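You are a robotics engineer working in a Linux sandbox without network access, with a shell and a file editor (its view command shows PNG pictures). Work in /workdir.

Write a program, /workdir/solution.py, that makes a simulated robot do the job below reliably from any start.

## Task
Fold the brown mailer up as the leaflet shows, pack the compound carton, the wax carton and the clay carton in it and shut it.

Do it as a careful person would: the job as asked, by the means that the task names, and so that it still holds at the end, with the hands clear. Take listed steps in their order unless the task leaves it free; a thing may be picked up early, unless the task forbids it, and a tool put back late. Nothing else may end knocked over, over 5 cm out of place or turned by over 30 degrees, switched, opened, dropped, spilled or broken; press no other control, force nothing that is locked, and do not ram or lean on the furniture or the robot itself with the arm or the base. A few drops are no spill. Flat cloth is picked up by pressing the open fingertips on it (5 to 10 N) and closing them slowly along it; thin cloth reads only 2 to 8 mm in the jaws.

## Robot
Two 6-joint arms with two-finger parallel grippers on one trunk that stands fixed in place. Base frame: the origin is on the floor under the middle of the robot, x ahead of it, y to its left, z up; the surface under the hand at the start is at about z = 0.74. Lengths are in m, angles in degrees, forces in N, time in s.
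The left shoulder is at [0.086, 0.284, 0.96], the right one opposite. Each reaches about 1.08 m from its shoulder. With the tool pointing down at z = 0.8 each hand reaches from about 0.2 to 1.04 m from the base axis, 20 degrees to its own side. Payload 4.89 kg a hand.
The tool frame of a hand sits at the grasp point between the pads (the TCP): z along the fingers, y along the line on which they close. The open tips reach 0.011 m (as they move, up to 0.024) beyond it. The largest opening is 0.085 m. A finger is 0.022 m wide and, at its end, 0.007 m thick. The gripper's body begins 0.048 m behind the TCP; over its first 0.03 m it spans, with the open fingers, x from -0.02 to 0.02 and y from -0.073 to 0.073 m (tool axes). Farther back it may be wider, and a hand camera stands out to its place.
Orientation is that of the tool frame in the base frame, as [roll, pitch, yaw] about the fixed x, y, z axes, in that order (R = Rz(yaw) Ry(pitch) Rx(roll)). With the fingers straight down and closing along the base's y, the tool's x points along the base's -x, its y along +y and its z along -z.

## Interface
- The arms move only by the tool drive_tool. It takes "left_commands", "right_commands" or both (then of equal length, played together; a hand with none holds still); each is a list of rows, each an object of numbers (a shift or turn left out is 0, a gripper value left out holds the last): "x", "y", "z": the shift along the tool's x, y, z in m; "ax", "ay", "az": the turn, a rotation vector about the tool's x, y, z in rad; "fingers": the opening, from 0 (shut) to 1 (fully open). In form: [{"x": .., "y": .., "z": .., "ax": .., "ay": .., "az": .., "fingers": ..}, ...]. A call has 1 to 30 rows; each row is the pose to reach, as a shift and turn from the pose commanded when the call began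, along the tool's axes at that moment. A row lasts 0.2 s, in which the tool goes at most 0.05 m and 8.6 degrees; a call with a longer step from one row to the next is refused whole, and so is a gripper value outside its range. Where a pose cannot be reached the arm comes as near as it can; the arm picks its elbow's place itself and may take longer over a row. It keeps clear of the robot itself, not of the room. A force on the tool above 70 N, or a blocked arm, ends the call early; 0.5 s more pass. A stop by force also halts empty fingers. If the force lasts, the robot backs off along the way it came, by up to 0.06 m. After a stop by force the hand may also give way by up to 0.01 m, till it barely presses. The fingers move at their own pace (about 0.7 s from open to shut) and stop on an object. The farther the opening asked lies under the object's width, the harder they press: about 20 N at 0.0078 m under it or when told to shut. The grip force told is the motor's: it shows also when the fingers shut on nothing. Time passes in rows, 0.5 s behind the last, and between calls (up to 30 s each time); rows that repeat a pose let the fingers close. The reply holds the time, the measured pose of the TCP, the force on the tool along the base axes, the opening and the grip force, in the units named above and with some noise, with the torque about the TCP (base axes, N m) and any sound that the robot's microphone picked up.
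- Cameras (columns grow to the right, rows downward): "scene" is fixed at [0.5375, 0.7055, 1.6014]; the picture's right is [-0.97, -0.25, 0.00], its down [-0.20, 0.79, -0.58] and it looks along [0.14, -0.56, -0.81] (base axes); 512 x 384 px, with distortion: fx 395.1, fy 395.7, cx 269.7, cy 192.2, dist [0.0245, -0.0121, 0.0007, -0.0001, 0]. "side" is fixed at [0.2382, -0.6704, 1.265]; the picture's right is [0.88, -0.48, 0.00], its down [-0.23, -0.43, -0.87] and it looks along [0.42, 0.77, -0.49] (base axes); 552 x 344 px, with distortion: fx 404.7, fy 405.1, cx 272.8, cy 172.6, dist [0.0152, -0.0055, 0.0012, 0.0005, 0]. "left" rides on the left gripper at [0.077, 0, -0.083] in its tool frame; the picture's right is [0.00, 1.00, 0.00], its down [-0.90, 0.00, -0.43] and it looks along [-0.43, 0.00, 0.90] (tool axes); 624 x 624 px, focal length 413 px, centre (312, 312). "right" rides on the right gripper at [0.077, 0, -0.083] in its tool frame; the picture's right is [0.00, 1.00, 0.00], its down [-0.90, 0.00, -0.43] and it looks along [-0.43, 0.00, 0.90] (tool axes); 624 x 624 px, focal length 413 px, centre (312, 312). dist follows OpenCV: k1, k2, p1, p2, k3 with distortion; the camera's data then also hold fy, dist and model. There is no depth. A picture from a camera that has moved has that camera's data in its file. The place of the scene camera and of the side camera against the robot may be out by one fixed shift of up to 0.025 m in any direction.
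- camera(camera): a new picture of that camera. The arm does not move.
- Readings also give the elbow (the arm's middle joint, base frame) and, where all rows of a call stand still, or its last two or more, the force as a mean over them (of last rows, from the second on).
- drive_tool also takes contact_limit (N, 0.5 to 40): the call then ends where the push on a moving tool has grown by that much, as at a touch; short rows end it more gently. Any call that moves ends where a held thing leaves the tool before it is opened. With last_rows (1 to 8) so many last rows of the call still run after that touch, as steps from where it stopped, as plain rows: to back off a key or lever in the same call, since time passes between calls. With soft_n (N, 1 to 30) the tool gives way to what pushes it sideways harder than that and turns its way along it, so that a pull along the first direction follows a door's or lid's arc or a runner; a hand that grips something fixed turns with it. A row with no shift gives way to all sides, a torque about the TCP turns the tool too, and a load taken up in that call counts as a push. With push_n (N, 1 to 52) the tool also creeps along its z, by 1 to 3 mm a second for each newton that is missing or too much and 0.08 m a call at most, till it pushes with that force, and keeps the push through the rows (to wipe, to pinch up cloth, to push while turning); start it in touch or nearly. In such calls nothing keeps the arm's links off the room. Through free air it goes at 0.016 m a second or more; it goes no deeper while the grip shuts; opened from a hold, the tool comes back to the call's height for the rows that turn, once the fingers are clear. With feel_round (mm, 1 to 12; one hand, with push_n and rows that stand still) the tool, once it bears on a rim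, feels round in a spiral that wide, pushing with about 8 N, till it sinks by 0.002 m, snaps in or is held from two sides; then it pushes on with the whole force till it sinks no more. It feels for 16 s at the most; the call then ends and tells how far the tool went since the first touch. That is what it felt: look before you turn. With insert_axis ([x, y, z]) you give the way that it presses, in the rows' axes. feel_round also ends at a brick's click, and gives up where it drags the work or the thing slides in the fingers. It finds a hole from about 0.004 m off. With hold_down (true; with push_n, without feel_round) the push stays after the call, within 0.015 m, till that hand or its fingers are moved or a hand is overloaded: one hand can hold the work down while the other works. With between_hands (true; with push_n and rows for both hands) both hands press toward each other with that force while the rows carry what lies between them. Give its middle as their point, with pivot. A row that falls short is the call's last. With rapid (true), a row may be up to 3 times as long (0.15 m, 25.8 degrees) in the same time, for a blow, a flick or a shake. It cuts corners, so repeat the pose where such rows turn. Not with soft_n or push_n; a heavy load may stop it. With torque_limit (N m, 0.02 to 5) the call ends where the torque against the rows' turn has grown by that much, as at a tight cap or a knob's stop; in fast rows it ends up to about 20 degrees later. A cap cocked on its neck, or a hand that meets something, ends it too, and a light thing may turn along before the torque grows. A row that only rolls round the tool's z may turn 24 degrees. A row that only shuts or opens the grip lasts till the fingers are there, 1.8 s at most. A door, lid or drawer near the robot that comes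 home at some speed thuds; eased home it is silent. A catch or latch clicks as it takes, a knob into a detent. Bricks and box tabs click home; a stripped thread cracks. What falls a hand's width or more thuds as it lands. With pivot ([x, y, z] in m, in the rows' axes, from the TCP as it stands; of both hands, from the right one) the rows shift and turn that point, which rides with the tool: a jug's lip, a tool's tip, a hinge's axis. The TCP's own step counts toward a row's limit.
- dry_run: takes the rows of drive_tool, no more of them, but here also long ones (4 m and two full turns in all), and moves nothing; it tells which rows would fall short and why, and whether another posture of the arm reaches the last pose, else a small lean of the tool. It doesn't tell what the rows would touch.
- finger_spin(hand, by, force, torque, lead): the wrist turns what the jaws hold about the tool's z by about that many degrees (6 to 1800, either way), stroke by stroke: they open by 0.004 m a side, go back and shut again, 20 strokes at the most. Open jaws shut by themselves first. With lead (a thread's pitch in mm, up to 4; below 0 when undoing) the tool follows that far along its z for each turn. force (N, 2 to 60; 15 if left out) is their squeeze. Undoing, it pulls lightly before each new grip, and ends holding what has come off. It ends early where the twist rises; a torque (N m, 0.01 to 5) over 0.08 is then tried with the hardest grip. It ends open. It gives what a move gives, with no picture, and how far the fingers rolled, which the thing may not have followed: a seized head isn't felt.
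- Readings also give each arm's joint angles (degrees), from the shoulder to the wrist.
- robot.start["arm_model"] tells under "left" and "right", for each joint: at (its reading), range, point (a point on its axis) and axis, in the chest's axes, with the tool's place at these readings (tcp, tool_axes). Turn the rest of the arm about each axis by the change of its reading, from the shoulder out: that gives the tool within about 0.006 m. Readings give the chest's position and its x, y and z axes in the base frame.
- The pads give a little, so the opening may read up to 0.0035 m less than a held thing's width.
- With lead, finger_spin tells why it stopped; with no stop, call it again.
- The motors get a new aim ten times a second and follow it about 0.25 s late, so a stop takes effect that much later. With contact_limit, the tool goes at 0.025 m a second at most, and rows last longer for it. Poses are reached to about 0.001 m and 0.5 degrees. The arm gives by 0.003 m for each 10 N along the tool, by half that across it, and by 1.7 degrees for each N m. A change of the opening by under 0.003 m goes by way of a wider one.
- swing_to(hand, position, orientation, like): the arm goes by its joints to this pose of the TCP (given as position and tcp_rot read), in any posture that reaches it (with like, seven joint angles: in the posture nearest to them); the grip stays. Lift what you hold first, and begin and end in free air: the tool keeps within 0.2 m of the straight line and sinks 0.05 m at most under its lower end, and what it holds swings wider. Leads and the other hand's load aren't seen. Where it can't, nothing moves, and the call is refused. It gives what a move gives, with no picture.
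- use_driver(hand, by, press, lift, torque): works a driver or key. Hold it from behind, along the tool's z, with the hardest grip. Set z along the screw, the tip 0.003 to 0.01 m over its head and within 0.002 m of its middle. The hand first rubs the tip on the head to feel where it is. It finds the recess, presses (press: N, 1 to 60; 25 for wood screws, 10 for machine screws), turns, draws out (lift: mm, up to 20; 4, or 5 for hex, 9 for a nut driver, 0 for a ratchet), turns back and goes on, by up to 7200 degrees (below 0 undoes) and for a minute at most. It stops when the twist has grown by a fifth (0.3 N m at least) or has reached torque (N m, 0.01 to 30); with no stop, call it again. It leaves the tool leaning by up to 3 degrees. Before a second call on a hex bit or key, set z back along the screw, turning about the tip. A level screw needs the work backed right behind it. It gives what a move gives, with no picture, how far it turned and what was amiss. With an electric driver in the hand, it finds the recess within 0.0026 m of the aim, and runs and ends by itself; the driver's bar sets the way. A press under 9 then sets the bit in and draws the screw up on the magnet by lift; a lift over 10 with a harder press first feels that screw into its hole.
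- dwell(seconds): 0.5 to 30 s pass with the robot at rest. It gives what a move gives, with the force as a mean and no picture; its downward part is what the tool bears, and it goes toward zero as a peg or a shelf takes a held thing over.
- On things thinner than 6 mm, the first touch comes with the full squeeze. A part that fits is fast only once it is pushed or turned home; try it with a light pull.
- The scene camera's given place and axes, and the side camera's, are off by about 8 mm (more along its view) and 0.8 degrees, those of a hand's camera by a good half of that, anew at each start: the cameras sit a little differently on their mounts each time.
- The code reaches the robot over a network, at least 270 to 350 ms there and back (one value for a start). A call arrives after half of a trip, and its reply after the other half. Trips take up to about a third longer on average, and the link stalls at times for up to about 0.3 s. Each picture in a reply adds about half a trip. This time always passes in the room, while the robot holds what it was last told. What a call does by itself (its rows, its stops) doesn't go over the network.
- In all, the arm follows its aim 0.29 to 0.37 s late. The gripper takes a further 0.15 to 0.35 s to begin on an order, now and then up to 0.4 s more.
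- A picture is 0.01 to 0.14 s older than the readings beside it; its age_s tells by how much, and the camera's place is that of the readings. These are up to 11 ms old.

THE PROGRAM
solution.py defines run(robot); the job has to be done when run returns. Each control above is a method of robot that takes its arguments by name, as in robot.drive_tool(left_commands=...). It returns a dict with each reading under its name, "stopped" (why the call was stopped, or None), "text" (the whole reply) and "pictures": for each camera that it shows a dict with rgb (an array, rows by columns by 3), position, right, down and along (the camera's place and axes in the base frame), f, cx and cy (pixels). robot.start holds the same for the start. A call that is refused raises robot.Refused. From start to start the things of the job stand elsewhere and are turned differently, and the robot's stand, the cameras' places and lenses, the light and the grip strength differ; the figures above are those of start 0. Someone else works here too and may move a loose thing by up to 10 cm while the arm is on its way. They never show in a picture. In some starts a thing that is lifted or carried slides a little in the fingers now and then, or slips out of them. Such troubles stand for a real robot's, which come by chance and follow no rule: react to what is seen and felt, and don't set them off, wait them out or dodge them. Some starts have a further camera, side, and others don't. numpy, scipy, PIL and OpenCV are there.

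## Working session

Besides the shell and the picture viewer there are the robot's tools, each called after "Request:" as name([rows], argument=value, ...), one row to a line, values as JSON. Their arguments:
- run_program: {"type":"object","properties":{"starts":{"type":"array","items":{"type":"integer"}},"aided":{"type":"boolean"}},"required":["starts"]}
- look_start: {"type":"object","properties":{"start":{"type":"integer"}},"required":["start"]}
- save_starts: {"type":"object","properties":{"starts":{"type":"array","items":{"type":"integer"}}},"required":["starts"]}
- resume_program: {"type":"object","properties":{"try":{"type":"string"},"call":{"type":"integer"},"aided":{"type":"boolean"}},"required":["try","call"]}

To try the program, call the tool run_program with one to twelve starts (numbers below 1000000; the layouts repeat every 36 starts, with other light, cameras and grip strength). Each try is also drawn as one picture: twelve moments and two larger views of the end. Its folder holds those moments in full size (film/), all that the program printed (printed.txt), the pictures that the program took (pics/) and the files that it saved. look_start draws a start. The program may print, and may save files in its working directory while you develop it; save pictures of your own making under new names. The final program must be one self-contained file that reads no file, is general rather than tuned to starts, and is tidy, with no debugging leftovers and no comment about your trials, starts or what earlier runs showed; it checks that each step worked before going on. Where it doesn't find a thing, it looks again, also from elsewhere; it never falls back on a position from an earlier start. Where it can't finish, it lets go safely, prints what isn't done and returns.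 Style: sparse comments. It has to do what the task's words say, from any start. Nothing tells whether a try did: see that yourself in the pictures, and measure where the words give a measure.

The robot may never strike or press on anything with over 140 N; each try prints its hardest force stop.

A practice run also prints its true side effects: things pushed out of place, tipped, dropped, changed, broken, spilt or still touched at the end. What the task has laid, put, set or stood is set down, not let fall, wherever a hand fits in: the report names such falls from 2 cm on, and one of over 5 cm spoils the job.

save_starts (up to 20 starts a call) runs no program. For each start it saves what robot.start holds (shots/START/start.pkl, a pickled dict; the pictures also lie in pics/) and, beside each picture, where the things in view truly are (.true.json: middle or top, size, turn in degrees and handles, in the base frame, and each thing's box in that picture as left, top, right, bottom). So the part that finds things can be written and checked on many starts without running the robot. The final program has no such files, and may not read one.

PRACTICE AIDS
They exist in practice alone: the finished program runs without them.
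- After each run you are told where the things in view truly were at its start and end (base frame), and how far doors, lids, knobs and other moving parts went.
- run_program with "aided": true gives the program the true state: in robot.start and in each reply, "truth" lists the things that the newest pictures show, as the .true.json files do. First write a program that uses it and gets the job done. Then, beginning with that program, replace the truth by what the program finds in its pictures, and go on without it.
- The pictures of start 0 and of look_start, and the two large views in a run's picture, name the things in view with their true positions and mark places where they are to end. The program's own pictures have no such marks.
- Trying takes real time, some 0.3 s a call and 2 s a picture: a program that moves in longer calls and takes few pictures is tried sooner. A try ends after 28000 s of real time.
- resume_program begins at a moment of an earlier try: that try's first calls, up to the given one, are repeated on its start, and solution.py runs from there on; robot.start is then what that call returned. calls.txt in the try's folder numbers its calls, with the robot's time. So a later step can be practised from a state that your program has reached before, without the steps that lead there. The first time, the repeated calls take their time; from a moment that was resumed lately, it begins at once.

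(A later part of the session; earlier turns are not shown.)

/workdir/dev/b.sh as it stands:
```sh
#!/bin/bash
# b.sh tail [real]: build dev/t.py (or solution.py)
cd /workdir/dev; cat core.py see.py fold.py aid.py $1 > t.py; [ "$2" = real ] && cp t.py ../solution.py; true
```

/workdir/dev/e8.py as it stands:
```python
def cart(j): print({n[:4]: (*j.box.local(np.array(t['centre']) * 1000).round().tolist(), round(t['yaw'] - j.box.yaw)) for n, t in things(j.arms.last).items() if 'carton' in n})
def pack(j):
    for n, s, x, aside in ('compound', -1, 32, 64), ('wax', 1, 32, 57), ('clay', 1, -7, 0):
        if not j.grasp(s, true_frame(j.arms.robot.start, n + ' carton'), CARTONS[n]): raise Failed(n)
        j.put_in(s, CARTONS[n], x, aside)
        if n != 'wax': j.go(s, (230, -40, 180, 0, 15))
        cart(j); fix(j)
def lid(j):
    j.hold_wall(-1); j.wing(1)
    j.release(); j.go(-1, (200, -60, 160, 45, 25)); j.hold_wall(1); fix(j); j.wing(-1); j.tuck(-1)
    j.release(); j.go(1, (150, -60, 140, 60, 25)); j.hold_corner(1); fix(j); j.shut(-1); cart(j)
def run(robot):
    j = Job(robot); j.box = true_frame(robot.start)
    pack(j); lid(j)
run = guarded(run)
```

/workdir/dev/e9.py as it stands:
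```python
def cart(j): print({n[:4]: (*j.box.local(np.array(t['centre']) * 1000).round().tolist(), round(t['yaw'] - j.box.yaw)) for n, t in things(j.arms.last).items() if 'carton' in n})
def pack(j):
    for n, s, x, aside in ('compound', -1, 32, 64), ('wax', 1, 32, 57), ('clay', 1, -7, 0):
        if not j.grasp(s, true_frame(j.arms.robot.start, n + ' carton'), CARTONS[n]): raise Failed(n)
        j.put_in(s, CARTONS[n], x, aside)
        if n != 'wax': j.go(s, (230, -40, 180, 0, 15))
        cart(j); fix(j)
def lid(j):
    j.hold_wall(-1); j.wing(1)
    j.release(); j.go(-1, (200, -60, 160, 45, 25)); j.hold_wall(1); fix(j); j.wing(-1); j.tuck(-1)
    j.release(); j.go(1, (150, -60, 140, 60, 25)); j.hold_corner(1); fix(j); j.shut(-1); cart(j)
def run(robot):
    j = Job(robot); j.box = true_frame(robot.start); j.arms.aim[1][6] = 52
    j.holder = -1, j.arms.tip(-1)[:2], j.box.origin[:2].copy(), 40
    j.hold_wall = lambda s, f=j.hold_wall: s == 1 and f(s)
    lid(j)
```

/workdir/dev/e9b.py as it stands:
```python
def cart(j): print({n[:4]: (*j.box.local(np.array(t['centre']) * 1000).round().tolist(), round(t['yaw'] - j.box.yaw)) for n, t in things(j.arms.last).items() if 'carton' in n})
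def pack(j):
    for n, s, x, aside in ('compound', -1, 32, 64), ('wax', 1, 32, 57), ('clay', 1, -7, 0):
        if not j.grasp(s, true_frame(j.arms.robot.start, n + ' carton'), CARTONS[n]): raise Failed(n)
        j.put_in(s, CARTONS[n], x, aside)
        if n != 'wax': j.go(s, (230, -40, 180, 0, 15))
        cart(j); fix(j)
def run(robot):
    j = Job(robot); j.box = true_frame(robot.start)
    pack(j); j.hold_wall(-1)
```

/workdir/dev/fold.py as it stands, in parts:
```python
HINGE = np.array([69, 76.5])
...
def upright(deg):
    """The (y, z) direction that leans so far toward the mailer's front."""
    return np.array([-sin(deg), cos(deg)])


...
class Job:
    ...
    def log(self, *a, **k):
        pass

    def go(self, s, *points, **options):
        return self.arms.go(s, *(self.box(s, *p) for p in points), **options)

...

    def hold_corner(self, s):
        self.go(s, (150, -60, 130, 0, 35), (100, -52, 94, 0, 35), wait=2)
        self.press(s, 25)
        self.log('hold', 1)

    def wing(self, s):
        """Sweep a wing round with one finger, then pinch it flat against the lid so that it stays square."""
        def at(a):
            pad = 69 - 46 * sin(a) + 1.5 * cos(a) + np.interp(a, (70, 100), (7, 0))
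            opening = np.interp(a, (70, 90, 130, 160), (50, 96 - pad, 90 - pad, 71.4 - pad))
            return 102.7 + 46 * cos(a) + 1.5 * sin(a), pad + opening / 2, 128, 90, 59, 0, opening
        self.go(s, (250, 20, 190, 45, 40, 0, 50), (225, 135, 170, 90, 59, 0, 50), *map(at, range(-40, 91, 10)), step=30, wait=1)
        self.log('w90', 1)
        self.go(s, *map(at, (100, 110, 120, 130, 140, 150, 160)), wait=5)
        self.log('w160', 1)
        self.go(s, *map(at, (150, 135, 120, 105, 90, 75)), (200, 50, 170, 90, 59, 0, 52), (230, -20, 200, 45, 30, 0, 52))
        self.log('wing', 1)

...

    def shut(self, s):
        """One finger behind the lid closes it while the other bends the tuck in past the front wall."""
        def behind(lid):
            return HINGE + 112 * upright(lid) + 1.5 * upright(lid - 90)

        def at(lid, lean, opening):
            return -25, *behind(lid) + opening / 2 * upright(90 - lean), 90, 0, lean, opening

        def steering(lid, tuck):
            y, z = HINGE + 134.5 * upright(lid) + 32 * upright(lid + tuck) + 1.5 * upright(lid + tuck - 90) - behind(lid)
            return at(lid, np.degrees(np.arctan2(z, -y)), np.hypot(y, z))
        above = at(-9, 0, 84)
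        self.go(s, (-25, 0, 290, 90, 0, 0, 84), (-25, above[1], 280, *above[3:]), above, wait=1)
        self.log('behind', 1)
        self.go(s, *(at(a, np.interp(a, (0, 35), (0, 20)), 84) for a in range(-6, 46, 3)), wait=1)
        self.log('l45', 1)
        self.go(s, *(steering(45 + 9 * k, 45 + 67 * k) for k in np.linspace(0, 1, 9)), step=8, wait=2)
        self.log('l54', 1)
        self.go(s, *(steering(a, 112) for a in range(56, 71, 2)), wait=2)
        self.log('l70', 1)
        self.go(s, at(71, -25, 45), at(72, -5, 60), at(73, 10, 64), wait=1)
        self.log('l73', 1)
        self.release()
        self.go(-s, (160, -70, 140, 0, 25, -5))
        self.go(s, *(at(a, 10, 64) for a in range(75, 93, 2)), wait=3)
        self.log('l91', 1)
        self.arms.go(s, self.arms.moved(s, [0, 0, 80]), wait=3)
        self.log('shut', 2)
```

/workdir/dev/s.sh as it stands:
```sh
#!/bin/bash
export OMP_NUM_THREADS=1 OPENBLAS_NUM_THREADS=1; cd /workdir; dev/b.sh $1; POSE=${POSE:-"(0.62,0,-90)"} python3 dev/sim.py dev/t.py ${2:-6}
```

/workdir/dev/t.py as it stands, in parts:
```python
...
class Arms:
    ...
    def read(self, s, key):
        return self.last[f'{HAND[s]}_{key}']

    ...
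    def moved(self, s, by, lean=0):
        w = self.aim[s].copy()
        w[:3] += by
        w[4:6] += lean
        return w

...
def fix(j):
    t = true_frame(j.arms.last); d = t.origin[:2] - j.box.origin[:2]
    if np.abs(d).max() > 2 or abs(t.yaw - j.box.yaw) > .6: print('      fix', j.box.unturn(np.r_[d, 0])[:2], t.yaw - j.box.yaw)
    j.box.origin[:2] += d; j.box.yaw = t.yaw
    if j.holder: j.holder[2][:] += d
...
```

```bash
cd /workdir/dev; cat sim.py; tail -5 ../runs/018_start6/calls.txt; ls ../runs/018_start6 ../runs/018_start6/film
```

```text
"""Rough home-made stand-in for the cell, for rehearsing motions."""
import sys, pickle, json, time, os
import numpy as np, cv2, mujoco
from scipy.spatial.transform import Rotation as Rot
HANDS = ('left', 'right')
T = 1.5
def mir(p): return [(-x, y) for x, y in p][::-1]
def rect(x0, x1, y0, y1): return [(x0, y0), (x1, y0), (x1, y1), (x0, y1)]
EAR = [(105, 72.5), (166, 72.5), (168.5, 75), (168.5, 127), (144, 140), (105, 142)]
WING = [(97, 146), (108, 148), (120, 154), (135, 168), (150, 186), (162, 204), (162, 249), (97, 271)]
P = {'base': (None, None, None, rect(-108, 108, -69, 69), 0),
     'front wall': ('base', (0, -69), (-1, 0), rect(-105, 105, -144, -69), 210),
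     'back wall': ('base', (0, 69), (1, 0), rect(-105, 105, 69, 144), 210),
     'lid': ('back wall', (0, 144), (1, 0), rect(-97, 97, 144, 278.5), 194),
     'tuck flap': ('lid', (0, 278.5), (1, 0), [(-92, 278.5), (92, 278.5), (92, 326), (86, 340), (72, 346.5), (-72, 346.5), (-86, 340), (-92, 326)], 184)}
for s, n in ((1, 'right'), (-1, 'left')):
    f = (lambda p: p) if s > 0 else mir
    P[n + ' back ear'] = ('back wall', (105 * s, 107), (0, -s), f(EAR), 70)
    P[n + ' front ear'] = ('front wall', (105 * s, -107), (0, -s), f([(x, -y) for x, y in EAR][::-1]), 70)
    P[n + ' lid wing'] = ('lid', (97 * s, 209), (0, -s), f(WING), 125)
    P[n + ' outer wall'] = ('base', (108.2 * s, 0), (0, -s), f(rect(108.2, 183.2, -70.5, 70.5)), 138)
    P[n + ' wall top'] = (n + ' outer wall', (183.2 * s, 0), (0, -s), f(rect(183.2, 190.1, -66, 66)), 141)
    P[n + ' inner wall'] = (n + ' wall top', (190.1 * s, 0), (0, -s), f(rect(190.1, 263.3, -65, 65)), 132)
MU_PAD, MU_CARD = float(os.environ.get('MU_PAD', 0.65)), float(os.environ.get('MU_CARD', 0.55))
TOPLIM = float(os.environ.get('TOPLIM', 176))
def card_xml(c, yaw):
    assets, ex = '', ''
    def body(n):
        nonlocal assets, ex
        par, piv, ax, poly, w = P[n]
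        v = ' '.join(f'{x/1000} {y/1000} {z/1000}' for x, y in poly for z in (-T, T))
        assets += f'<mesh name="{n}" vertex="{v}"/>'
        if par is None:
            s = f'<body name="base" pos="{c[0]} {c[1]} 0.7415" euler="0 0 {yaw}"><freejoint/>'
        else:
            hi = TOPLIM if 'wall top' in n or 'inner' in n else 176
            s = f'<body name="{n}"><joint name="{n}" pos="{piv[0]/1000} {piv[1]/1000} 0" axis="{ax[0]} {ax[1]} 0" damping="{w*1.5e-5}" armature="2e-5" frictionloss="1e-3" solreffriction=".004 1" solimpfriction=".999 .9999 .001" range="-150 {hi}"/>'
        if len(poly) == 4:
            a = np.array(poly) / 1000; m = a.mean(0); h = (a.max(0) - a.min(0)) / 2
            s += f'<geom class="card" name="{n}" type="box" pos="{m[0]} {m[1]} 0" size="{h[0]} {h[1]} {T/1000}"/>'
        else: s += f'<geom class="card" name="{n}" type="mesh" mesh="{n}"/>'
        return s + ''.join(body(k) for k in P if P[k][0] == n) + '</body>'
    b = body('base')
    for n in ('left', 'right'):
        ex += f'<exclude body1="{n} outer wall" body2="{n} inner wall"/>' * 0
    return assets, b, ex
def hand_xml(h):
    s = f'<body name="{h}" gravcomp="1"><freejoint name="{h}"/><inertial pos="0 0 0" mass="1" diaginertia=".01 .01 .01"/>'
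    s += '<geom class="hand" type="cylinder" pos="0 0 -.125" size=".038 .04"/><geom class="hand" type="box" pos="0 0 -.07" size=".02 .033 .022"/>'
    s += '<geom class="hand" type="cylinder" pos="0 0 -.22" size=".04 .06"/>'
    s += '<geom class="hand" type="box" pos=".084 0 -.097" euler="0 -25 0" size=".015 .015 .015"/><geom class="hand" type="box" pos=".055 0 -.11" size=".02 .006 .005"/><geom class="hand" type="box" pos="-.05 0 -.088" size=".015 .015 .022"/>'
    eq = ''
    for k, a in (('a', 0), ('b', 180)):
        n = h + k
        s += f'''<body name="{n}0" pos="0 0 -.1392" euler="0 0 {a}" gravcomp="1">
<body name="{n}d" pos="0 .0306 .0549" gravcomp="1"><joint name="{n}d" class="f"/><geom class="hand" type="box" pos="0 .0345 .02" euler="-7 0 0" size=".012 .006 .029"/><geom class="hand" type="box" pos="0 .016 -.002" size=".01 .018 .006"/></body>
<body name="{n}s" pos="0 .0132 .0609" gravcomp="1"><joint name="{n}s" class="f" range="-1 48"/><geom class="hand" type="box" pos="0 .0185 .022" euler="-40 0 0" size=".0175 .005 .032"/>
<body name="{n}f" pos="0 .037 .044" gravcomp="1"><joint name="{n}f" class="f"/><geom class="hand" type="box" pos="0 .009 -.002" euler="-20 0 0" size=".0125 .014 .006"/>
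<geom class="hand" type="box" pos="0 .003 .022" size=".011 .0035 .016"/><geom class="pad" name="{n}p" type="box" pos="0 -.0039 .02577" size=".011 .0037 .01875"/></body></body></body>'''
        eq += f'<joint joint1="{n}d" joint2="{n}s" solref=".004 1" solimp=".99 .999 .001"/><joint joint1="{n}f" joint2="{n}s" polycoef="0 -1 0 0 0" solref=".004 1" solimp=".99 .999 .001"/>'
    eq += f'<joint joint1="{h}as" joint2="{h}bs" solref=".004 1" solimp=".99 .999 .001"/>'
    s += '</body>'
    for k, (r, l) in enumerate(((.045, .05), (.045, .065), (.042, .196))):
        s += f'<body name="{h}L{k}" mocap="true" pos="0 0 3"><geom class="hand" type="capsule" size="{r} {l}" rgba=".5 .6 .8 1"/></body>'
    return s, eq

class Arm:
    def __init__(s, m):
        s.at = np.radians(m['at']); s.pt = np.array(m['point']) + [0, 0, .96]; s.ax = np.array(m['axis']); s.rng = np.radians(m['range'])
        s.tcp = np.array(m['tcp']) + [0, 0, .96]; s.R = Rot.from_matrix(np.array(m['tool_axes']).T).as_matrix(); s.q = s.at.copy()
    def fk(s, q):
        R = np.eye(3); t = np.zeros(3); pts, axs = [], []
        for i in range(7):
            pts.append(R @ s.pt[i] + t); axs.append(R @ s.ax[i])
            Q = cv2.Rodrigues(s.ax[i] * (q[i] - s.at[i]))[0]
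            t = t + R @ (s.pt[i] - Q @ s.pt[i]); R = R @ Q
        return R @ s.tcp + t, R @ s.R, np.array(pts), np.array(axs)
    def ik(s, p, R, it=12):
        q = s.q.copy()
        for _ in range(it):
            t, Q, pts, axs = s.fk(q)
            e = np.r_[p - t, cv2.Rodrigues(R @ Q.T)[0].ravel()]
            if np.abs(e).max() < 2e-4: break
            J = np.vstack([np.cross(axs, t - pts).T, axs.T])
            d = np.linalg.solve(J.T @ J + 1e-4 * np.eye(7), J.T @ e)
            q = np.clip(q + d * min(1, .3 / np.abs(d).max()), s.rng[:, 0], s.rng[:, 1])
        s.q = q; s.pts = pts
        return np.linalg.norm(e[:3]) + .1 * np.linalg.norm(e[3:])

def segdist(a, b, c, d):
    u = np.linspace(0, 1, 9)[:, None]
    return np.linalg.norm((a + (b - a) * u)[:, None] - (c + (d - c) * u)[None], axis=2).min()
class Refused(Exception): pass
ENV = ([0, 11, 17, 25, 36, 51, 68, 90, 130, 180], np.array([0, .23, .29, .3, .27, .245, .22, .195, .185, .185]) / 210)
def rest_of(m): return np.maximum(0, .6 * (m - 14) - 4)
class Sim:
    Refused = Refused
    def __init__(s, start, pose=None, edge=None):
        S = pickle.load(open(f'/workdir/shots/{start}/start.pkl', 'rb'))
        TT = {t['name']: t for t in json.load(open(f'/workdir/shots/{start}/pics/000_scene.true.json'))['things']}
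        m = TT['brown mailer']; c, yaw = (m['centre'], m['yaw']) if pose is None else (pose[:2], pose[2])
        assets, card, ex = card_xml(c, yaw)
        hs = [hand_xml(h) for h in HANDS]
        s.cartons = [n for n in TT if 'carton' in n]
        if pose is not None:
            for n, (X, Y) in zip(sorted(s.cartons), ((-.13, -.42), (-.1, .42), (-.02, -.44))): TT[n]['centre'] = [c[0] + X, c[1] + Y]; TT[n]['yaw'] = 90
        cart = ''.join(f'<body name="{n}" pos="{t["centre"][0]} {t["centre"][1]} {.74+t["size"][2]/2}" euler="0 0 {t["yaw"]}"><freejoint/><geom type="box" size="{t["size"][0]/2} {t["size"][1]/2} {t["size"][2]/2}" mass=".06" contype="4" conaffinity="7" friction=".45" rgba="{dict(co=".8 .1 .1",wa=".1 .5 .2",cl=".1 .2 .8")[n[:2]]} 1"/></body>' for n, t in TT.items() if 'carton' in n)
        edge = edge or 0.42
        xml = f'''<mujoco><option timestep=".002" cone="elliptic" impratio="10" integrator="implicitfast"/>
<default><geom solref=".005 1" solimp=".95 .99 .001"/>
<default class="card"><geom density="160" contype="1" conaffinity="7" friction="{MU_CARD}" rgba=".75 .6 .4 1"/></default>
<default class="hand"><geom contype="2" conaffinity="5" friction=".5" density="500" rgba=".25 .25 .25 1"/><default class="pad"><geom friction="{MU_PAD}" priority="1" rgba=".5 .5 .5 1"/></default></default>
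<default class="f"><joint axis="1 0 0" armature=".002" damping=".1"/></default></default>
<asset>{assets}</asset><worldbody><geom name="table" type="box" pos="{edge+.4} 0 .69" size=".4 1 .05" contype="4" conaffinity="7" friction=".4" rgba=".8 .82 .82 1"/>
{card}{hs[0][0]}{hs[1][0]}{cart}</worldbody><equality>{hs[0][1]}{hs[1][1]}
<joint name="rightO" joint1="right inner wall" polycoef="1.5708 0 0 0 0" active="false"/><joint name="rightT" joint1="right wall top" polycoef="1.5708 0 0 0 0" active="false"/><joint name="rightI" joint1="right outer wall" polycoef="1.5708 0 0 0 0" active="false"/>
<joint name="leftO" joint1="left inner wall" polycoef="1.5708 0 0 0 0" active="false"/><joint name="leftT" joint1="left wall top" polycoef="1.5708 0 0 0 0" active="false"/><joint name="leftI" joint1="left outer wall" polycoef="1.5708 0 0 0 0" active="false"/></equality>
<contact>{ex}</contact><actuator>''' + ''.join(f'<position name="{h}" joint="{h}as" kp="25" kv="1" forcerange="-2.3 2.3"/>' for h in HANDS) + '</actuator></mujoco>'
        s.m = m = mujoco.MjModel.from_xml_string(xml); s.d = d = mujoco.MjData(m)
        s.names = [n for n in P if n != 'base']
        s.jid = np.array([m.joint(n).id for n in s.names]); s.qa = m.jnt_qposadr[s.jid]; s.w = np.array([P[n][4] for n in s.names], float)
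        s.mx = np.full(len(s.names), 5.)
        s.arm = {h: Arm(S['arm_model'][h]) for h in HANDS}; s.S = S
        s.cmd, s.fing, s.fcur, s.hold, s.F, s.bid = {}, {}, {}, {}, {}, {}
        for h in HANDS:
            p = np.array(S[h + '_position']); R = Rot.from_euler('xyz', S[h + '_tcp_rot'], degrees=True)
            d.joint(h).qpos[:] = np.r_[p, R.as_quat(scalar_first=True)]
            s.cmd[h] = (p, R.as_matrix()); s.fing[h] = s.fcur[h] = 1.; s.hold[h] = None; s.F[h] = np.zeros(3); s.bid[h] = m.body(h).id
            a = m.joint(h).dofadr[0]; m.dof_damping[a:a + 3] = 110; m.dof_damping[a + 3:a + 6] = 1.2
        s.touched = {}; s.frames = []; s.sound = []; s.warned = {}; s.ncall = 0; s.fmax = 0; s.rng = np.random.default_rng(start); s.Tq = {}
        mujoco.mj_forward(m, d); s.tick(); s.start = s.reply(None); s.start['arm_model'] = S['arm_model']; s.start['pictures'] = S['pictures']
    def warn(s, k, msg):
        if s.d.time - s.warned.get(k, -9) > float(os.environ.get("GAP", 1.5)): print(f'      !! {s.d.time:.1f}', msg)
        s.warned[k] = s.d.time
    def tick(s, arms=True):
        """0.02 s"""
        m, d = s.m, s.d
        th = np.degrees(d.qpos[s.qa]); s.mx = np.maximum(s.mx, th); r = rest_of(s.mx)
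        fl = np.clip(s.mx / 25, 0, 1) * .02 / 210; m.dof_frictionloss[m.jnt_dofadr[s.jid]] = fl * s.w; m.jnt_stiffness[s.jid] = (np.interp(s.mx, *ENV) - fl) * s.w / np.radians(s.mx - r); m.qpos_spring[s.qa] = np.radians(r)
        for i, h in enumerate(HANDS):
            s.fcur[h] += np.clip(s.fing[h] - s.fcur[h], -.03, .03)
            w = s.fcur[h] * .0854 - (.008 if s.fing[h] == 0 else 0)
            d.ctrl[i] = np.arcsin(.037 / .0575) - np.arcsin((w / 2 - .0056) / .0575)
        for k in range(5):
            for h in HANDS:
                b = s.bid[h]; p, R = s.cmd[h]
                u = np.r_[p[:2] - (.06, .42 if h == 'left' else -.42), 0]; p = p + u / np.linalg.norm(u) * 1.2e-4 * s.F[h][2]
                F = 3000 * (p - d.xpos[b]); tq = 34 * cv2.Rodrigues(R @ d.xmat[b].reshape(3, 3).T)[0].ravel()
                d.xfrc_applied[b, :3] = F; d.xfrc_applied[b, 3:] = tq
            mujoco.mj_step(m, d, 2)
        Fs = {h: np.zeros(3) for h in HANDS}; f6 = np.zeros(6)
        root = m.body_rootid[m.geom_bodyid]; g = d.contact.geom
        if d.ncon:
            for h in HANDS:
                for i in np.nonzero((root[g] == s.bid[h]).any(1))[0]:
                    mujoco.mj_contactForce(m, d, i, f6); f = d.contact.frame[i].reshape(3, 3).T @ f6[:3]
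                    k = int(root[g[i, 1]] == s.bid[h]); Fs[h] += f if k else -f
                    if m.geom_bodyid[g[i, k]] == s.bid[h] and f6[0] > .3: s.warn(h + 'body', f'{h} hand body geom {g[i,k]-m.body_geomadr[s.bid[h]]} touches {m.geom(g[i,1-k]).name} {f6[0]:.1f}N')
                    if f6[0] > float(os.environ.get('TRACE', 1e9)) and not s.hold[h]: s.warn(h + 'tr', f'{h} geom {g[i,k]} {m.body(m.geom_bodyid[g[i,k]]).name} on {m.geom(g[i,1-k]).name} {f6[0]:.0f}N at {(d.body("base").xmat.reshape(3,3).T @ (d.contact.pos[i] - d.body("base").xpos) * 1000).round()} n {(d.body("base").xmat.reshape(3,3).T @ d.contact.frame[i][:3]).round(1)} tool {(d.body(h).xmat.reshape(3,3).T @ (d.contact.pos[i] - d.body(h).xpos) * 1000).round()}')
                    if f6[0] > .15: s.touched.setdefault(h[0] + ('' if m.geom(g[i, k]).name else '*') + ':' + (m.geom(g[i, 1 - k]).name or m.body(m.geom_bodyid[g[i, 1 - k]]).name), []).append(f6[0])
                    if m.geom(g[i, 1 - k]).name == 'table' and not m.geom(g[i, k]).name and f6[0] > .3: s.warn(h + 'tab', f'{h} knuckle on table')
            for i in np.nonzero((m.body_mocapid[m.geom_bodyid[g]] >= 0).any(1))[0]:
                s.warn('link', 'arm link touches ' + ' '.join(m.body(m.geom_bodyid[x]).name for x in g[i]))
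        for h in HANDS:
            s.F[h] = .5 * s.F[h] + .5 * Fs[h]; s.fmax = max(s.fmax, np.linalg.norm(s.F[h]))
            if s.hold[h]:
                n, ax = s.hold[h]; s.cmd[h] = (s.cmd[h][0] + ax * np.clip((n + s.F[h] @ ax) * .001, -.02, .02) * .02, s.cmd[h][1])
        for n, sg in (('right', 1), ('left', -1)):
            if not d.eq_active[m.equality(n + 'O').id]:
                tip = s.local(n + ' inner wall', (263.3 * sg, 0))
                if abs(tip[0] * sg - 101.3) < 2.5 and tip[2] < 4.5:
                    for k in 'OTI': d.eq_active[m.equality(n + k).id] = 1
                    s.sound += ['click'] * 2
        if arms and round(d.time / .02) % 5 == 0: s.place_arms()
    def local(s, n, xy):
        d = s.d; b = d.body(n); p = b.xpos + b.xmat.reshape(3, 3) @ np.r_[xy, 0] / 1000; B = d.body('base')
        return B.xmat.reshape(3, 3).T @ (p - B.xpos) * 1000
    def place_arms(s):
        segs = {}
        for h in HANDS:
            A = s.arm[h]; e = A.ik(*s.cmd[h]); p = A.pts
            if e > .003: s.warn(h + 'reach', f'{h} out of reach {e:.3f} q={np.degrees(A.q).round()}')
            elif abs(np.sin(A.q[5])) < .25: s.warn(h + 'sing', f'{h} near wrist singularity q={np.degrees(A.q).round()}')
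            pc, Rc = s.cmd[h]; w = pc - .242 * Rc[:, 2]
            L = [(w, p[5]), (p[5], p[4]), (p[4], p[3])]
            segs[h] = [(a, b, .05) for a, b in L] + [(w, pc - .09 * Rc[:, 2], .04), (pc + Rc @ [0, .055, -.065], pc + Rc @ [0, -.055, -.065], .018), (pc + Rc @ [.085, 0, -.095], pc + Rc @ [-.05, 0, -.09], .022), (pc + .015 * Rc[:, 2], pc - .06 * Rc[:, 2], .018)]
            for k, (a, b) in enumerate(L):
                i = s.m.body(f'{h}L{k}').mocapid[0]; s.d.mocap_pos[i] = (a + b) / 2
                q = np.zeros(4); mujoco.mju_quatZ2Vec(q, b - a); s.d.mocap_quat[i] = q
        dm, i, j = min((segdist(a, b, c, e) - r - t, i, j) for i, (a, b, r) in enumerate(segs['left']) for j, (c, e, t) in enumerate(segs['right']))
        if dm < .02: s.warn('arms', f'arms within {dm*1000:.0f} mm (parts {i},{j})')
    def pose(s, h):
        b = s.d.body(h); return b.xpos.copy(), b.xmat.reshape(3, 3).copy()
    def truth(s):
        out = []; d = s.d
        for n in ['base'] + s.cartons:
            b = d.body(n); R = b.xmat.reshape(3, 3)
            out.append(dict(name='brown mailer' if n == 'base' else n, centre=b.xpos.round(3).tolist(), yaw=float(np.round(np.degrees(np.arctan2(R[1, 0], R[0, 0])), 0)), tilt=int(np.degrees(np.arccos(min(1, R[2, 2]))))))
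        return out + [dict(name='brown mailer ' + n, now=float(np.degrees(d.qpos[a]))) for n, a in zip(s.names, s.qa)]
    def reply(s, stopped, mean=None):
        r = dict(stopped=stopped, text='', time_s=round(s.d.time, 1), truth=s.truth(), pictures={})
        for h in HANDS:
            p, R = s.pose(h)
            r[h + '_position'] = p.round(4).tolist(); r[h + '_tcp_rot'] = Rot.from_matrix(R).as_euler('xyz', degrees=True).round(1).tolist()
            r[h + '_wrist_force'] = (s.F[h] + s.rng.normal(0, .2, 3)).round(1).tolist()
            if mean: r[h + '_mean force'] = s.F[h].round(2).tolist()
            r[h + '_finger_gap'] = max(0, float(2 * (.0056 + .0575 * np.sin(np.arcsin(.037 / .0575) - s.d.joint(h + 'as').qpos[0]))))
            r[h + '_joint angles'] = np.degrees(s.arm[h].q).round(1).tolist()
        if s.sound: r['heard'] = ', '.join(s.sound); s.sound = []
        return r
    def idle(s, t):
        for _ in range(int(t / .02)): s.tick()
    def dwell(s, seconds):
        s.idle(min(seconds, 2)); return s.reply(None, True)
    def drive_tool(s, left_commands=None, right_commands=None, contact_limit=None, push_n=None, insert_axis=None, hold_down=False, last_rows=None):
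        s.ncall += 1
        C = {h: c for h, c in zip(HANDS, (left_commands, right_commands)) if c}
        n = len(next(iter(C.values()))); assert n <= 30 and all(len(c) == n for c in C.values())
        rows = {h: np.array([[0.] * 6] + [[r.get(k, 0) for k in ('x', 'y', 'z', 'ax', 'ay', 'az')] for r in c]) for h, c in C.items()}
        for h, a in rows.items():
            q = Rot.from_rotvec(a[:, 3:]); dq = (q[:-1].inv() * q[1:]).as_rotvec(degrees=True)
            roll = np.linalg.norm(dq[:, :2], axis=1) < .01
            if np.linalg.norm(np.diff(a[:, :3], axis=0), axis=1).max() > .05 or (np.linalg.norm(dq, axis=1) > np.where(roll, 24, 8.6)).any(): raise Refused('row too long')
            if np.abs(a).max() > 1e-5: s.hold[h] = None
        base = {h: s.cmd[h] for h in C}; F0 = {h: s.F[h].copy() for h in HANDS}; off = {h: np.zeros(3) for h in C}; stopped = None
        for k in range(n):
            dur = .2
            if contact_limit: dur = max(dur, max(np.linalg.norm(a[k + 1, :3] - a[k, :3]) for a in rows.values()) / .025)
            for h in C:
                f = C[h][k].get('fingers')
                if f is not None:
                    if f != s.fing[h] and np.abs(rows[h][k + 1] - rows[h][k]).max() < 1e-6: dur = max(dur, .3 + .7 * abs(f - s.fcur[h]))
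                    s.fing[h] = f
            N = int(round(dur / .02))
            for j in range(1, N + 1):
                for h, a in rows.items():
                    p0, R0 = base[h]; v = a[k] + (a[k + 1] - a[k]) * j / N
                    Ra, Rb = cv2.Rodrigues(a[k, 3:])[0], cv2.Rodrigues(a[k + 1, 3:])[0]
                    R = R0 @ Ra @ cv2.Rodrigues(cv2.Rodrigues(Ra.T @ Rb)[0] * j / N)[0]
                    if push_n:
                        ax = R0 @ np.array(insert_axis, float) / np.linalg.norm(insert_axis) if insert_axis is not None else R[:, 2]
                        e = push_n + s.F[h] @ ax
                        off[h] += ax * .02 * (max(.016, e * .001) if np.linalg.norm(s.F[h]) < .1 else np.clip(e * .002, -.03, .03))
                        if hold_down: hd = (push_n, ax)
                    s.cmd[h] = (p0 + R0 @ v[:3] + off[h], R)
                s.tick()
                for h in C:
                    if contact_limit and np.linalg.norm(s.F[h] - F0[h]) > contact_limit: stopped = 'the force on the tool changed by as much as was asked'
                    if np.linalg.norm(s.F[h]) > 70: stopped = 'force over 70 N'
                if stopped: break
            if stopped: break
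        if stopped:
            for h in HANDS:
                if not s.hold[h]: s.cmd[h] = s.pose(h)
        if hold_down:
            for h in C: s.hold[h] = hd
        s.idle(.3)
        return s.reply(stopped, not stopped and n > 1 and all(np.abs(a[-1] - a[-2]).max() < 1e-9 for a in rows.values()))
    def camera(s, camera):
        return dict(pictures={camera: None}, truth=s.truth(), stopped=None)
    def snap(s, tag='', eye=(-.35, -.45, .38), f=620, at=(0, 0, .06)):
        s.frames.append(s.render(tag, eye, f, at))
    def render(s, tag, eye, f, at, W=480, H=380):
        m, d = s.m, s.d; c = d.body('base').xpos + at; e = c + eye
        z = -np.array(eye) / np.linalg.norm(eye); x = np.cross(z, [0, 0, 1]); x /= np.linalg.norm(x); y = np.cross(z, x); Rc = np.array([x, y, z])
        im = np.full((H, W, 3), 205, np.uint8); zb = np.zeros((H, W)); from scipy.spatial import ConvexHull
        if not hasattr(s, 'hulls'):
            s.hulls = {}
            for i in range(1, m.ngeom):
                t, z3 = m.geom_type[i], m.geom_size[i]; an = np.arange(10) * np.pi / 5
                if t == 7: k = m.geom_dataid[i]; v = m.mesh_vert[m.mesh_vertadr[k]:][:m.mesh_vertnum[k]]
                elif t == 6: v = np.array([[a, b, c_] for a in (-1, 1) for b in (-1, 1) for c_ in (-1, 1)]) * z3
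                else: v = np.array([[z3[0] * np.cos(a), z3[0] * np.sin(a), u * (z3[1] + (t == 3) * .03)] for a in an for u in (-1, 1)])
                hl = ConvexHull(v); s.hulls[i] = (v, hl.simplices, hl.equations[:, :3])
        ids = np.zeros((H, W), int)
        for i, (v, tri, nr) in s.hulls.items():
            if m.body_mocapid[m.geom_bodyid[i]] >= 0: continue
            R = d.geom_xmat[i].reshape(3, 3); q = (v @ R.T + d.geom_xpos[i] - e) @ Rc.T
            if q[:, 2].min() < .05: continue
            uv = q[:, :2] / q[:, 2:] * f + (W / 2, H / 2); nw = nr @ R.T; nc = nw @ Rc.T
            for t, n, n2 in zip(tri, nc, nw):
                k = n @ q[t[0]]
                if k >= -1e-9: continue
                x0, y0 = np.clip(np.floor(uv[t].min(0)).astype(int), 0, (W, H)); x1, y1 = np.clip(np.ceil(uv[t].max(0)).astype(int) + 1, 0, (W, H))
                if x1 <= x0 or y1 <= y0: continue
                mk = np.zeros((y1 - y0, x1 - x0), np.uint8); cv2.fillConvexPoly(mk, ((uv[t] - (x0, y0)) * 16).astype(np.int32), 1, 8, 4)
                iz = (n[0] * (np.arange(x0, x1)[None] - W / 2) / f + n[1] * (np.arange(y0, y1)[:, None] - H / 2) / f + n[2]) / k
                iz = np.minimum(iz, 1 / q[t, 2].min()); ok = (mk > 0) & (iz > zb[y0:y1, x0:x1])
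                zb[y0:y1, x0:x1][ok] = iz[ok]; ids[y0:y1, x0:x1][ok] = i
                im[y0:y1, x0:x1][ok] = m.geom_rgba[i][2::-1] * 255 * (.72 + .28 * n2 @ [-.45, -.2, .87])
        im[1:][ids[1:] != ids[:-1]] //= 2; im[:, 1:][ids[:, 1:] != ids[:, :-1]] //= 2
        cv2.putText(im, f'{s.d.time:.1f} {tag}', (4, 16), 0, .55, (0, 0, 200), 2)
        return im
    def save(s, fn):
        pickle.dump(({k: getattr(s, k) for k in ('mx', 'cmd', 'fing', 'fcur', 'hold', 'F')}, s.d.qpos.copy(), s.d.eq_active.copy(), s.d.time, {h: s.arm[h].q for h in HANDS}), open(fn, 'wb'))
    def load(s, fn):
        a, s.d.qpos[:], s.d.eq_active[:], s.d.time, q = pickle.load(open(fn, 'rb')); s.__dict__.update(a)
        for h in HANDS: s.arm[h].q = q[h]
        s.tick(False) if mujoco.mj_forward(s.m, s.d) is None else 0
        s.place_arms(); s.start = dict(s.start, **s.reply(None))
    def film(s, fn='/workdir/dev/m.png', cols=4):
        fr = s.frames[-16:]
        if not fr: return
        cols = min(cols, len(fr)); fr = fr + [fr[0] * 0] * (-len(fr) % cols)
        cv2.imwrite(fn, np.vstack([np.hstack(fr[k:k + cols]) for k in range(0, len(fr), cols)]))
if __name__ == '__main__':
    ns = {}; exec(compile(open(sys.argv[1]).read(), sys.argv[1], 'exec'), ns)
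    s = Sim(int(sys.argv[2]), eval(os.environ.get('POSE', 'None')), eval(os.environ.get('EDGE', 'None'))); t = time.time()
    if os.environ.get('LOAD'): s.load('/workdir/dev/' + os.environ['LOAD'] + '.state')
    try: ns['run'](s)
    finally: s.film(); print(f'robot {s.d.time:.0f}s, real {time.time()-t:.0f}s, calls {s.ncall}, fmax {s.fmax:.0f}')
    if os.environ.get('SAVE'): s.save('/workdir/dev/' + os.environ['SAVE'] + '.state')
147 401.4 s camera
148 403.4 s drive_tool
149 404.6 s drive_tool
150 408.8 s drive_tool
151 409.1 s camera
../runs/018_start6:
calls.txt
film
film.png
pics
printed.txt
solution.py

../runs/018_start6/film:
00_273s.png
01_294s.png
02_310s.png
03_311s.png
04_328s.png
05_347s.png
06_354s.png
07_375s.png
08_395s.png
09_401s.png
10_409s.png
11_409s.png
```

```bash
cd /workdir; ls shots/6 shots/6/pics; cat shots/6/pics/*scene.true.json | head -c 3500; ls start0 start0/pics
```

```text
shots/6:
pics
start.pkl

shots/6/pics:
000_left.json
000_left.png
000_left.true.json
000_right.json
000_right.png
000_right.true.json
000_scene.json
000_scene.png
000_scene.true.json
000_side.json
000_side.png
000_side.true.json
{"time_s": 0.0, "things": [{"name": "brown mailer", "centre": [0.666, 0.009, 0.741], "size": [0.216, 0.138, 0.003], "yaw": -92.0, "tilt": 0, "foot_top_z": [0.74, 0.743], "box": [220, 191, 282, 265]}, {"name": "compound carton", "centre": [0.612, 0.415, 0.749], "size": [0.115, 0.036, 0.018], "yaw": 87.0, "tilt": 0, "foot_top_z": [0.74, 0.758], "box": [205, 110, 220, 140]}, {"name": "brown mailer inside", "top": [0.67, 0.009, 0.743], "size": [0.172, 0.111], "yaw": -92.0}, {"name": "wax carton", "centre": [0.636, -0.318, 0.748], "size": [0.075, 0.05, 0.017], "yaw": -4.0, "tilt": 0, "foot_top_z": [0.74, 0.757], "box": [245, 340, 281, 369]}, {"name":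 "clay carton", "centre": [0.819, -0.308, 0.748], "size": [0.085, 0.045, 0.016], "yaw": -60.0, "tilt": 0, "foot_top_z": [0.74, 0.756], "box": [319, 311, 360, 354]}, {"name": "brown mailer left inner wall", "centre": [0.673, 0.236, 0.741], "handles": [[0.673, 0.265, 0.741]], "moves": "turns", "axis": [1.0, -0.03, 0.0], "pivot": [0.671, 0.199, 0.741], "now": 0.0, "shut_open": [90.0, 0.0], "box": [218, 152, 262, 176]}, {"name": "brown mailer left wall top", "centre": [0.671, 0.196, 0.741], "moves": "turns", "axis": [1.0, -0.03, 0.0], "pivot": [0.671, 0.192, 0.741], "now": 0.0, "shut_open": [90.0, 0.0], "box": [219, 170, 262, 178]}, {"name": "brown mailer right inner wall", "centre": [0.659, -0.218, 0.741], "handles": [[0.658, -0.247, 0.741]], "moves": "turns", "axis": [-1.0, 0.03, 0.0], "pivot": [0.66, -0.181, 0.741], "now": 0.0, "shut_open": [90.0, 0.0], "box": [255, 289, 292, 324]}, {"name": "brown mailer left outer wall", "centre": [0.67, 0.155, 0.741], "moves": "turns", "axis": [1.0, -0.03, 0.0], "pivot": [0.669, 0.117, 0.741], "now": 0.0, "shut_open": [90.0, 0.0], "box": [218, 171, 268, 199]}, {"name": "brown mailer right wall top", "centre": [0.66, -0.178, 0.741], "moves": "turns", "axis": [-1.0, 0.03, 0.0], "pivot": [0.661, -0.174, 0.741], "now": 0.0, "shut_open": [90.0, 0.0], "box": [256, 287, 287, 294]}, {"name": "brown mailer left back ear", "centre": [0.775, 0.142, 0.741], "handles": [[0.772, 0.168, 0.741]], "moves": "turns", "axis": [1.0, -0.03, 0.0], "pivot": [0.776, 0.111, 0.741], "now": 0.0, "shut_open": [90.0, 0.0], "box": [266, 172, 292, 192]}, {"name": "brown mailer right outer wall", "centre": [0.662, -0.137, 0.741], "moves": "turns", "axis": [-1.0, 0.03, 0.0], "pivot": [0.663, -0.099, 0.741], "now": 0.0, "shut_open": [90.0, 0.0], "box": [249, 259, 289, 292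]}, {"name": "brown mailer left front ear", "centre": [0.565, 0.148, 0.741], "handles": [[0.569, 0.174, 0.741]], "moves": "turns", "axis": [1.0, -0.03, 0.0], "pivot": [0.562, 0.117, 0.741], "now": -0.0, "shut_open": [90.0, 0.0], "box": [195, 182, 220, 204]}, {"name": "brown mailer right front ear", "centre": [0.557, -0.124, 0.741], "handles": [[0.56, -0.15, 0.741]], "moves": "turns", "axis": [-1.0, 0.03, 0.0], "pivot": [0.556, -0.093, 0.741], "now": -0.0, "shut_open": [90.0, 0.0]}, {"name": "brown mailer left lid wing", "centre": [0.882, 0.128, 0.741], "handles": [[0.897, 0.158, 0.741]], "moves": "turns", "axis": [1.0, -0.03, 0.0], "pivot": [0.878, 0.1, 0.741], "now": 0.0, "shut_open": [90.0, 0.0], "box": [294, 169, 336, 191]}, {"name": "brown mailer right back ear", "centre": [0.767, -0.13, 0.741], "handles": [[0.762, -0.156, 0.741]], "moves": "turns", "axis": [-1.0, 0.03, 0.0], "pivot": [0.77, -0.099, 0.741], "now": 0.0, "shut_open": [90.0, 0.0], "box": [283, 253, 311, 281]}]}start0:
pics

start0/pics:
000_left.json
000_left.png
000_right.json
000_right.png
000_scene.json
000_scene.png
000_side.json
000_side.png
```

```bash
cd /workdir/dev; python3 - <<'E'
s=open('fold.py').read()
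i=s.index("    def shut(self, s):")
s=s[:i]+'''    def shut(self, s):
        """One finger bends the tuck in past the front wall while the other closes the lid. The other hand backs the mailer."""
        def on_lid(lid, r):
            return HINGE + r * upright(lid) + 1.5 * upright(lid - 90)

        def on_tuck(lid, tuck):
            return HINGE + 134.5 * upright(lid) + 38 * upright(lid + tuck) + 1.5 * upright(lid + tuck - 90)

        def leading(lid, tuck, rise=0):
            return 0, *on_tuck(lid, tuck) + (35, rise), 90, 0, 0, 70

        def steering(lid, tuck):
            a, b = on_lid(lid, 98), on_tuck(lid, tuck)
            return 0, *(a + b) / 2, 90, 0, np.degrees(np.arctan2(b[1] - a[1], a[0] - b[0])), np.linalg.norm(b - a)

        def closing(lid, lean, opening):
            return 0, *on_lid(lid, 98) + opening / 2 * upright(90 - lean), 90, 0, lean, opening
        self.go(s, (0, 0, 290, 90, 0, 0, 70), leading(0, 45, 40), leading(0, 45, 12), wait=1)
        self.go(s, *(leading(a, t) for a, t in ((0, 50), (0, 60), (2, 70), (10, 73), (20, 75), (30, 77), (40, 80))), step=8, wait=1)
        self.log('l40', 1)
        self.go(-s, (230, 60, 130, 90, 50, 20), (160, 115, 70, 90, 50, 20), (0, 105, 55, 90, 50, 20))
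        self.go(-s, (0, 82, 55, 90, 50, 20), step=8, wait=1)
        self.log('fence', 1)
        self.go(s, *(steering(44 + 11 * k, 84 + 28 * k) for k in np.linspace(0, 1, 6)), step=6, wait=2)
        self.log('l55', 1)
        self.go(s, *(steering(a, np.interp(a, (62, 70), (112, 106))) for a in range(56, 71, 2)), wait=2)
        self.log('l70', 1)
        self.go(s, closing(71, -10, 60), closing(72, 5, 70), closing(73, 12, 70), wait=1)
        self.log('l73', 1)
        self.go(s, *(closing(a, 12, 70) for a in range(75, 94, 2)), wait=3)
        self.log('l91', 1)
        self.go(-s, (0, 105, 60, 90, 50, 20), (200, 110, 130, 90, 40, 10))
        self.arms.go(s, self.arms.moved(s, [0, 0, 80]), wait=3)
        self.log('shut', 2)
'''
i=s.index("    def hold_corner"); j=s.index("    def wing(")
s=s[:i]+s[j:]
open('fold.py','w').write(s)
for f in ('e8.py','e9.py'):
    t=open(f).read()
    t=t.replace("j.go(1, (150, -60, 140, 60, 25)); j.hold_corner(1); fix(j); j.shut(-1)","j.go(1, (200, -20, 140, 90, 40)); fix(j); j.shut(-1)")
    open(f,'w').write(t)
E
cat e9b.py | tail -5; POSE="(0.65,0,-90)" LOAD=packed ./s.sh e9.py
```

```text
        if n != 'wax': j.go(s, (230, -40, 180, 0, 15))
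        cart(j); fix(j)
def run(robot):
    j = Job(robot); j.box = true_frame(robot.start)
    pack(j); j.hold_wall(-1)
  342 w90      r(106 61 131.4) f(2.9 0.8 0.4) g71.1 | F86 B91 Lid5 lfe90 rfe90 lbe90 rbe90 lO90 rO89 lT85 rT85 lI89 rI89 rW89 | off [ 2. -2.] -1  T l:leftwalltop=10 r*:rightlidwing=4 l*:leftlidwing=0 r:rightlidwing=4
  345 w160     r(62 62 131.1) f(1.9 -0.4 -0.5) g20.6 | B89 Lid0 rW158 | off [ 2. -1.] 0  T l:leftwalltop=10 r:rightlidwing=4 r:lid=2
  348 wing     | B87 rW91 | off [ 4. -1.] 0  T l:leftwalltop=10 r:lid=1 r:rightlidwing=3
  358 hold     r(111 -20 76.6) f(2.1 1.1 39.7) g70.3 | lO89 rW92 | off [ 3. -1.] 0  T l:leftwalltop=9 r*:rightlidwing=0 r:rightwalltop=10
      fix [ 3.3 -0.9] 0.0
  364 w90      l(-105 61 128.1) f(-2.8 1.3 0.2) g71.1 | B91 Lid5 rO90 lW89 rW91 | off [-1. -2.] 0  T r:rightwalltop=10 l*:leftlidwing=4 l:leftlidwing=4
  366 w160     l(-61 61 127.9) f(-1.9 -0.3 -0.5) g20.6 | B89 Lid0 lW158 rW90 | off [-1. -1.] 0  T l:leftlidwing=4 r:rightwalltop=10 l:lid=2
  370 wing     | B87 lW91 | off [-2. -1.] 0  T l:lid=1 l:leftlidwing=2 r:rightwalltop=10
  374 grip     l(-10 69 242.7) f(-1.5 5.6 5.5) | B89 Lid2 Tk-1 | off [-4. -1.] 0  T r:rightwalltop=10 l:tuckflap=18
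  378 bent     l(-10 86 212.0) f(-1.8 -1.1 6.0) g2.4 | B85 Lid-13 Tk93 rbe91 | off [-5. -1.] 0  T l:tuckflap=15 r:rightwalltop=10
  381 tuck     | Lid0 Tk48 | off [-6. -1.] 0  T l:tuckflap=9 r:rightwalltop=10
      fix [-7.1 -0.6] 0.0
  390 l40      l(0 -16 163.2) f(0.0 -0.5 4.1) g71.6 r(207 -19 140.1) f(0.0 0.0 0.0) | B91 Lid29 Tk91 rbe90 rO89 lW90 rW89 | off [0. 0.] 0  T r:rightwalltop=10 l:tuckflap=2 l:lid=3
  393 fence    l(0 -16 162.8) f(0.1 -0.4 2.9) g71.2 r(0 82 55.1) f(-0.0 0.5 0.1) |  | off [0. 0.] 0  T l:lid=2 l:tuckflap=1 r*:lid=1
  396 l55      l(0 -31 126.5) f(-0.0 -2.1 3.3) g46.3 r(0 82 55.0) f(0.0 0.4 0.0) | Lid53 Tk108 rW90 | off [0. 2.] 0  T l:lid=4 l:tuckflap=4 r*:lid=0 r*:backwall=0
  398 l70      l(0 -43 98.6) f(0.1 -3.2 1.5) g48.4 r(0 82 55.0) f(-0.0 1.1 0.0) | Lid69 Tk102 lW92 rW92 | off [0. 3.] 0  T l:lid=3 l:tuckflap=3 r*:backwall=1
  400 l73      l(0 -58 114.8) f(-0.1 1.2 2.8) g70.8 r(0 82 55.0) f(0.0 0.5 0.0) | F85 Lid71 Tk100 | off [0. 2.] 0  T l:tuckflap=3 r*:backwall=1 l:lid=2
  402 l91      l(0 -63 82.6) f(-0.6 -0.8 7.2) g70.7 r(0 82 55.0) f(0.1 0.4 -0.0) | Lid91 Tk88 lI90 rI90 lW94 rW94 | off [0. 2.] 0  T l:lid=4 r*:backwall=1
  405 shut     r(200 110 129.8) f(0.0 0.0 -0.0) | F86 | off [0. 2.] 0  T l:lid=4
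{'comp': (-65.0, 5.0, 12.0, -90), 'wax ': (58.0, 5.0, 11.0, -90), 'clay': (-7.0, 4.0, 11.0, -90)}
robot 405s, real 10s, calls 29, fmax 41
```

```bash
cd /workdir/dev
./b.sh e8.py real; python3 -c "
import cv2; im=cv2.imread('m.png'); print(im.shape); cv2.imwrite('m2.png', cv2.resize(im[-760:],None,fx=.6,fy=.6,interpolation=cv2.INTER_AREA))"
```

```text
(1520, 1920, 3)
```

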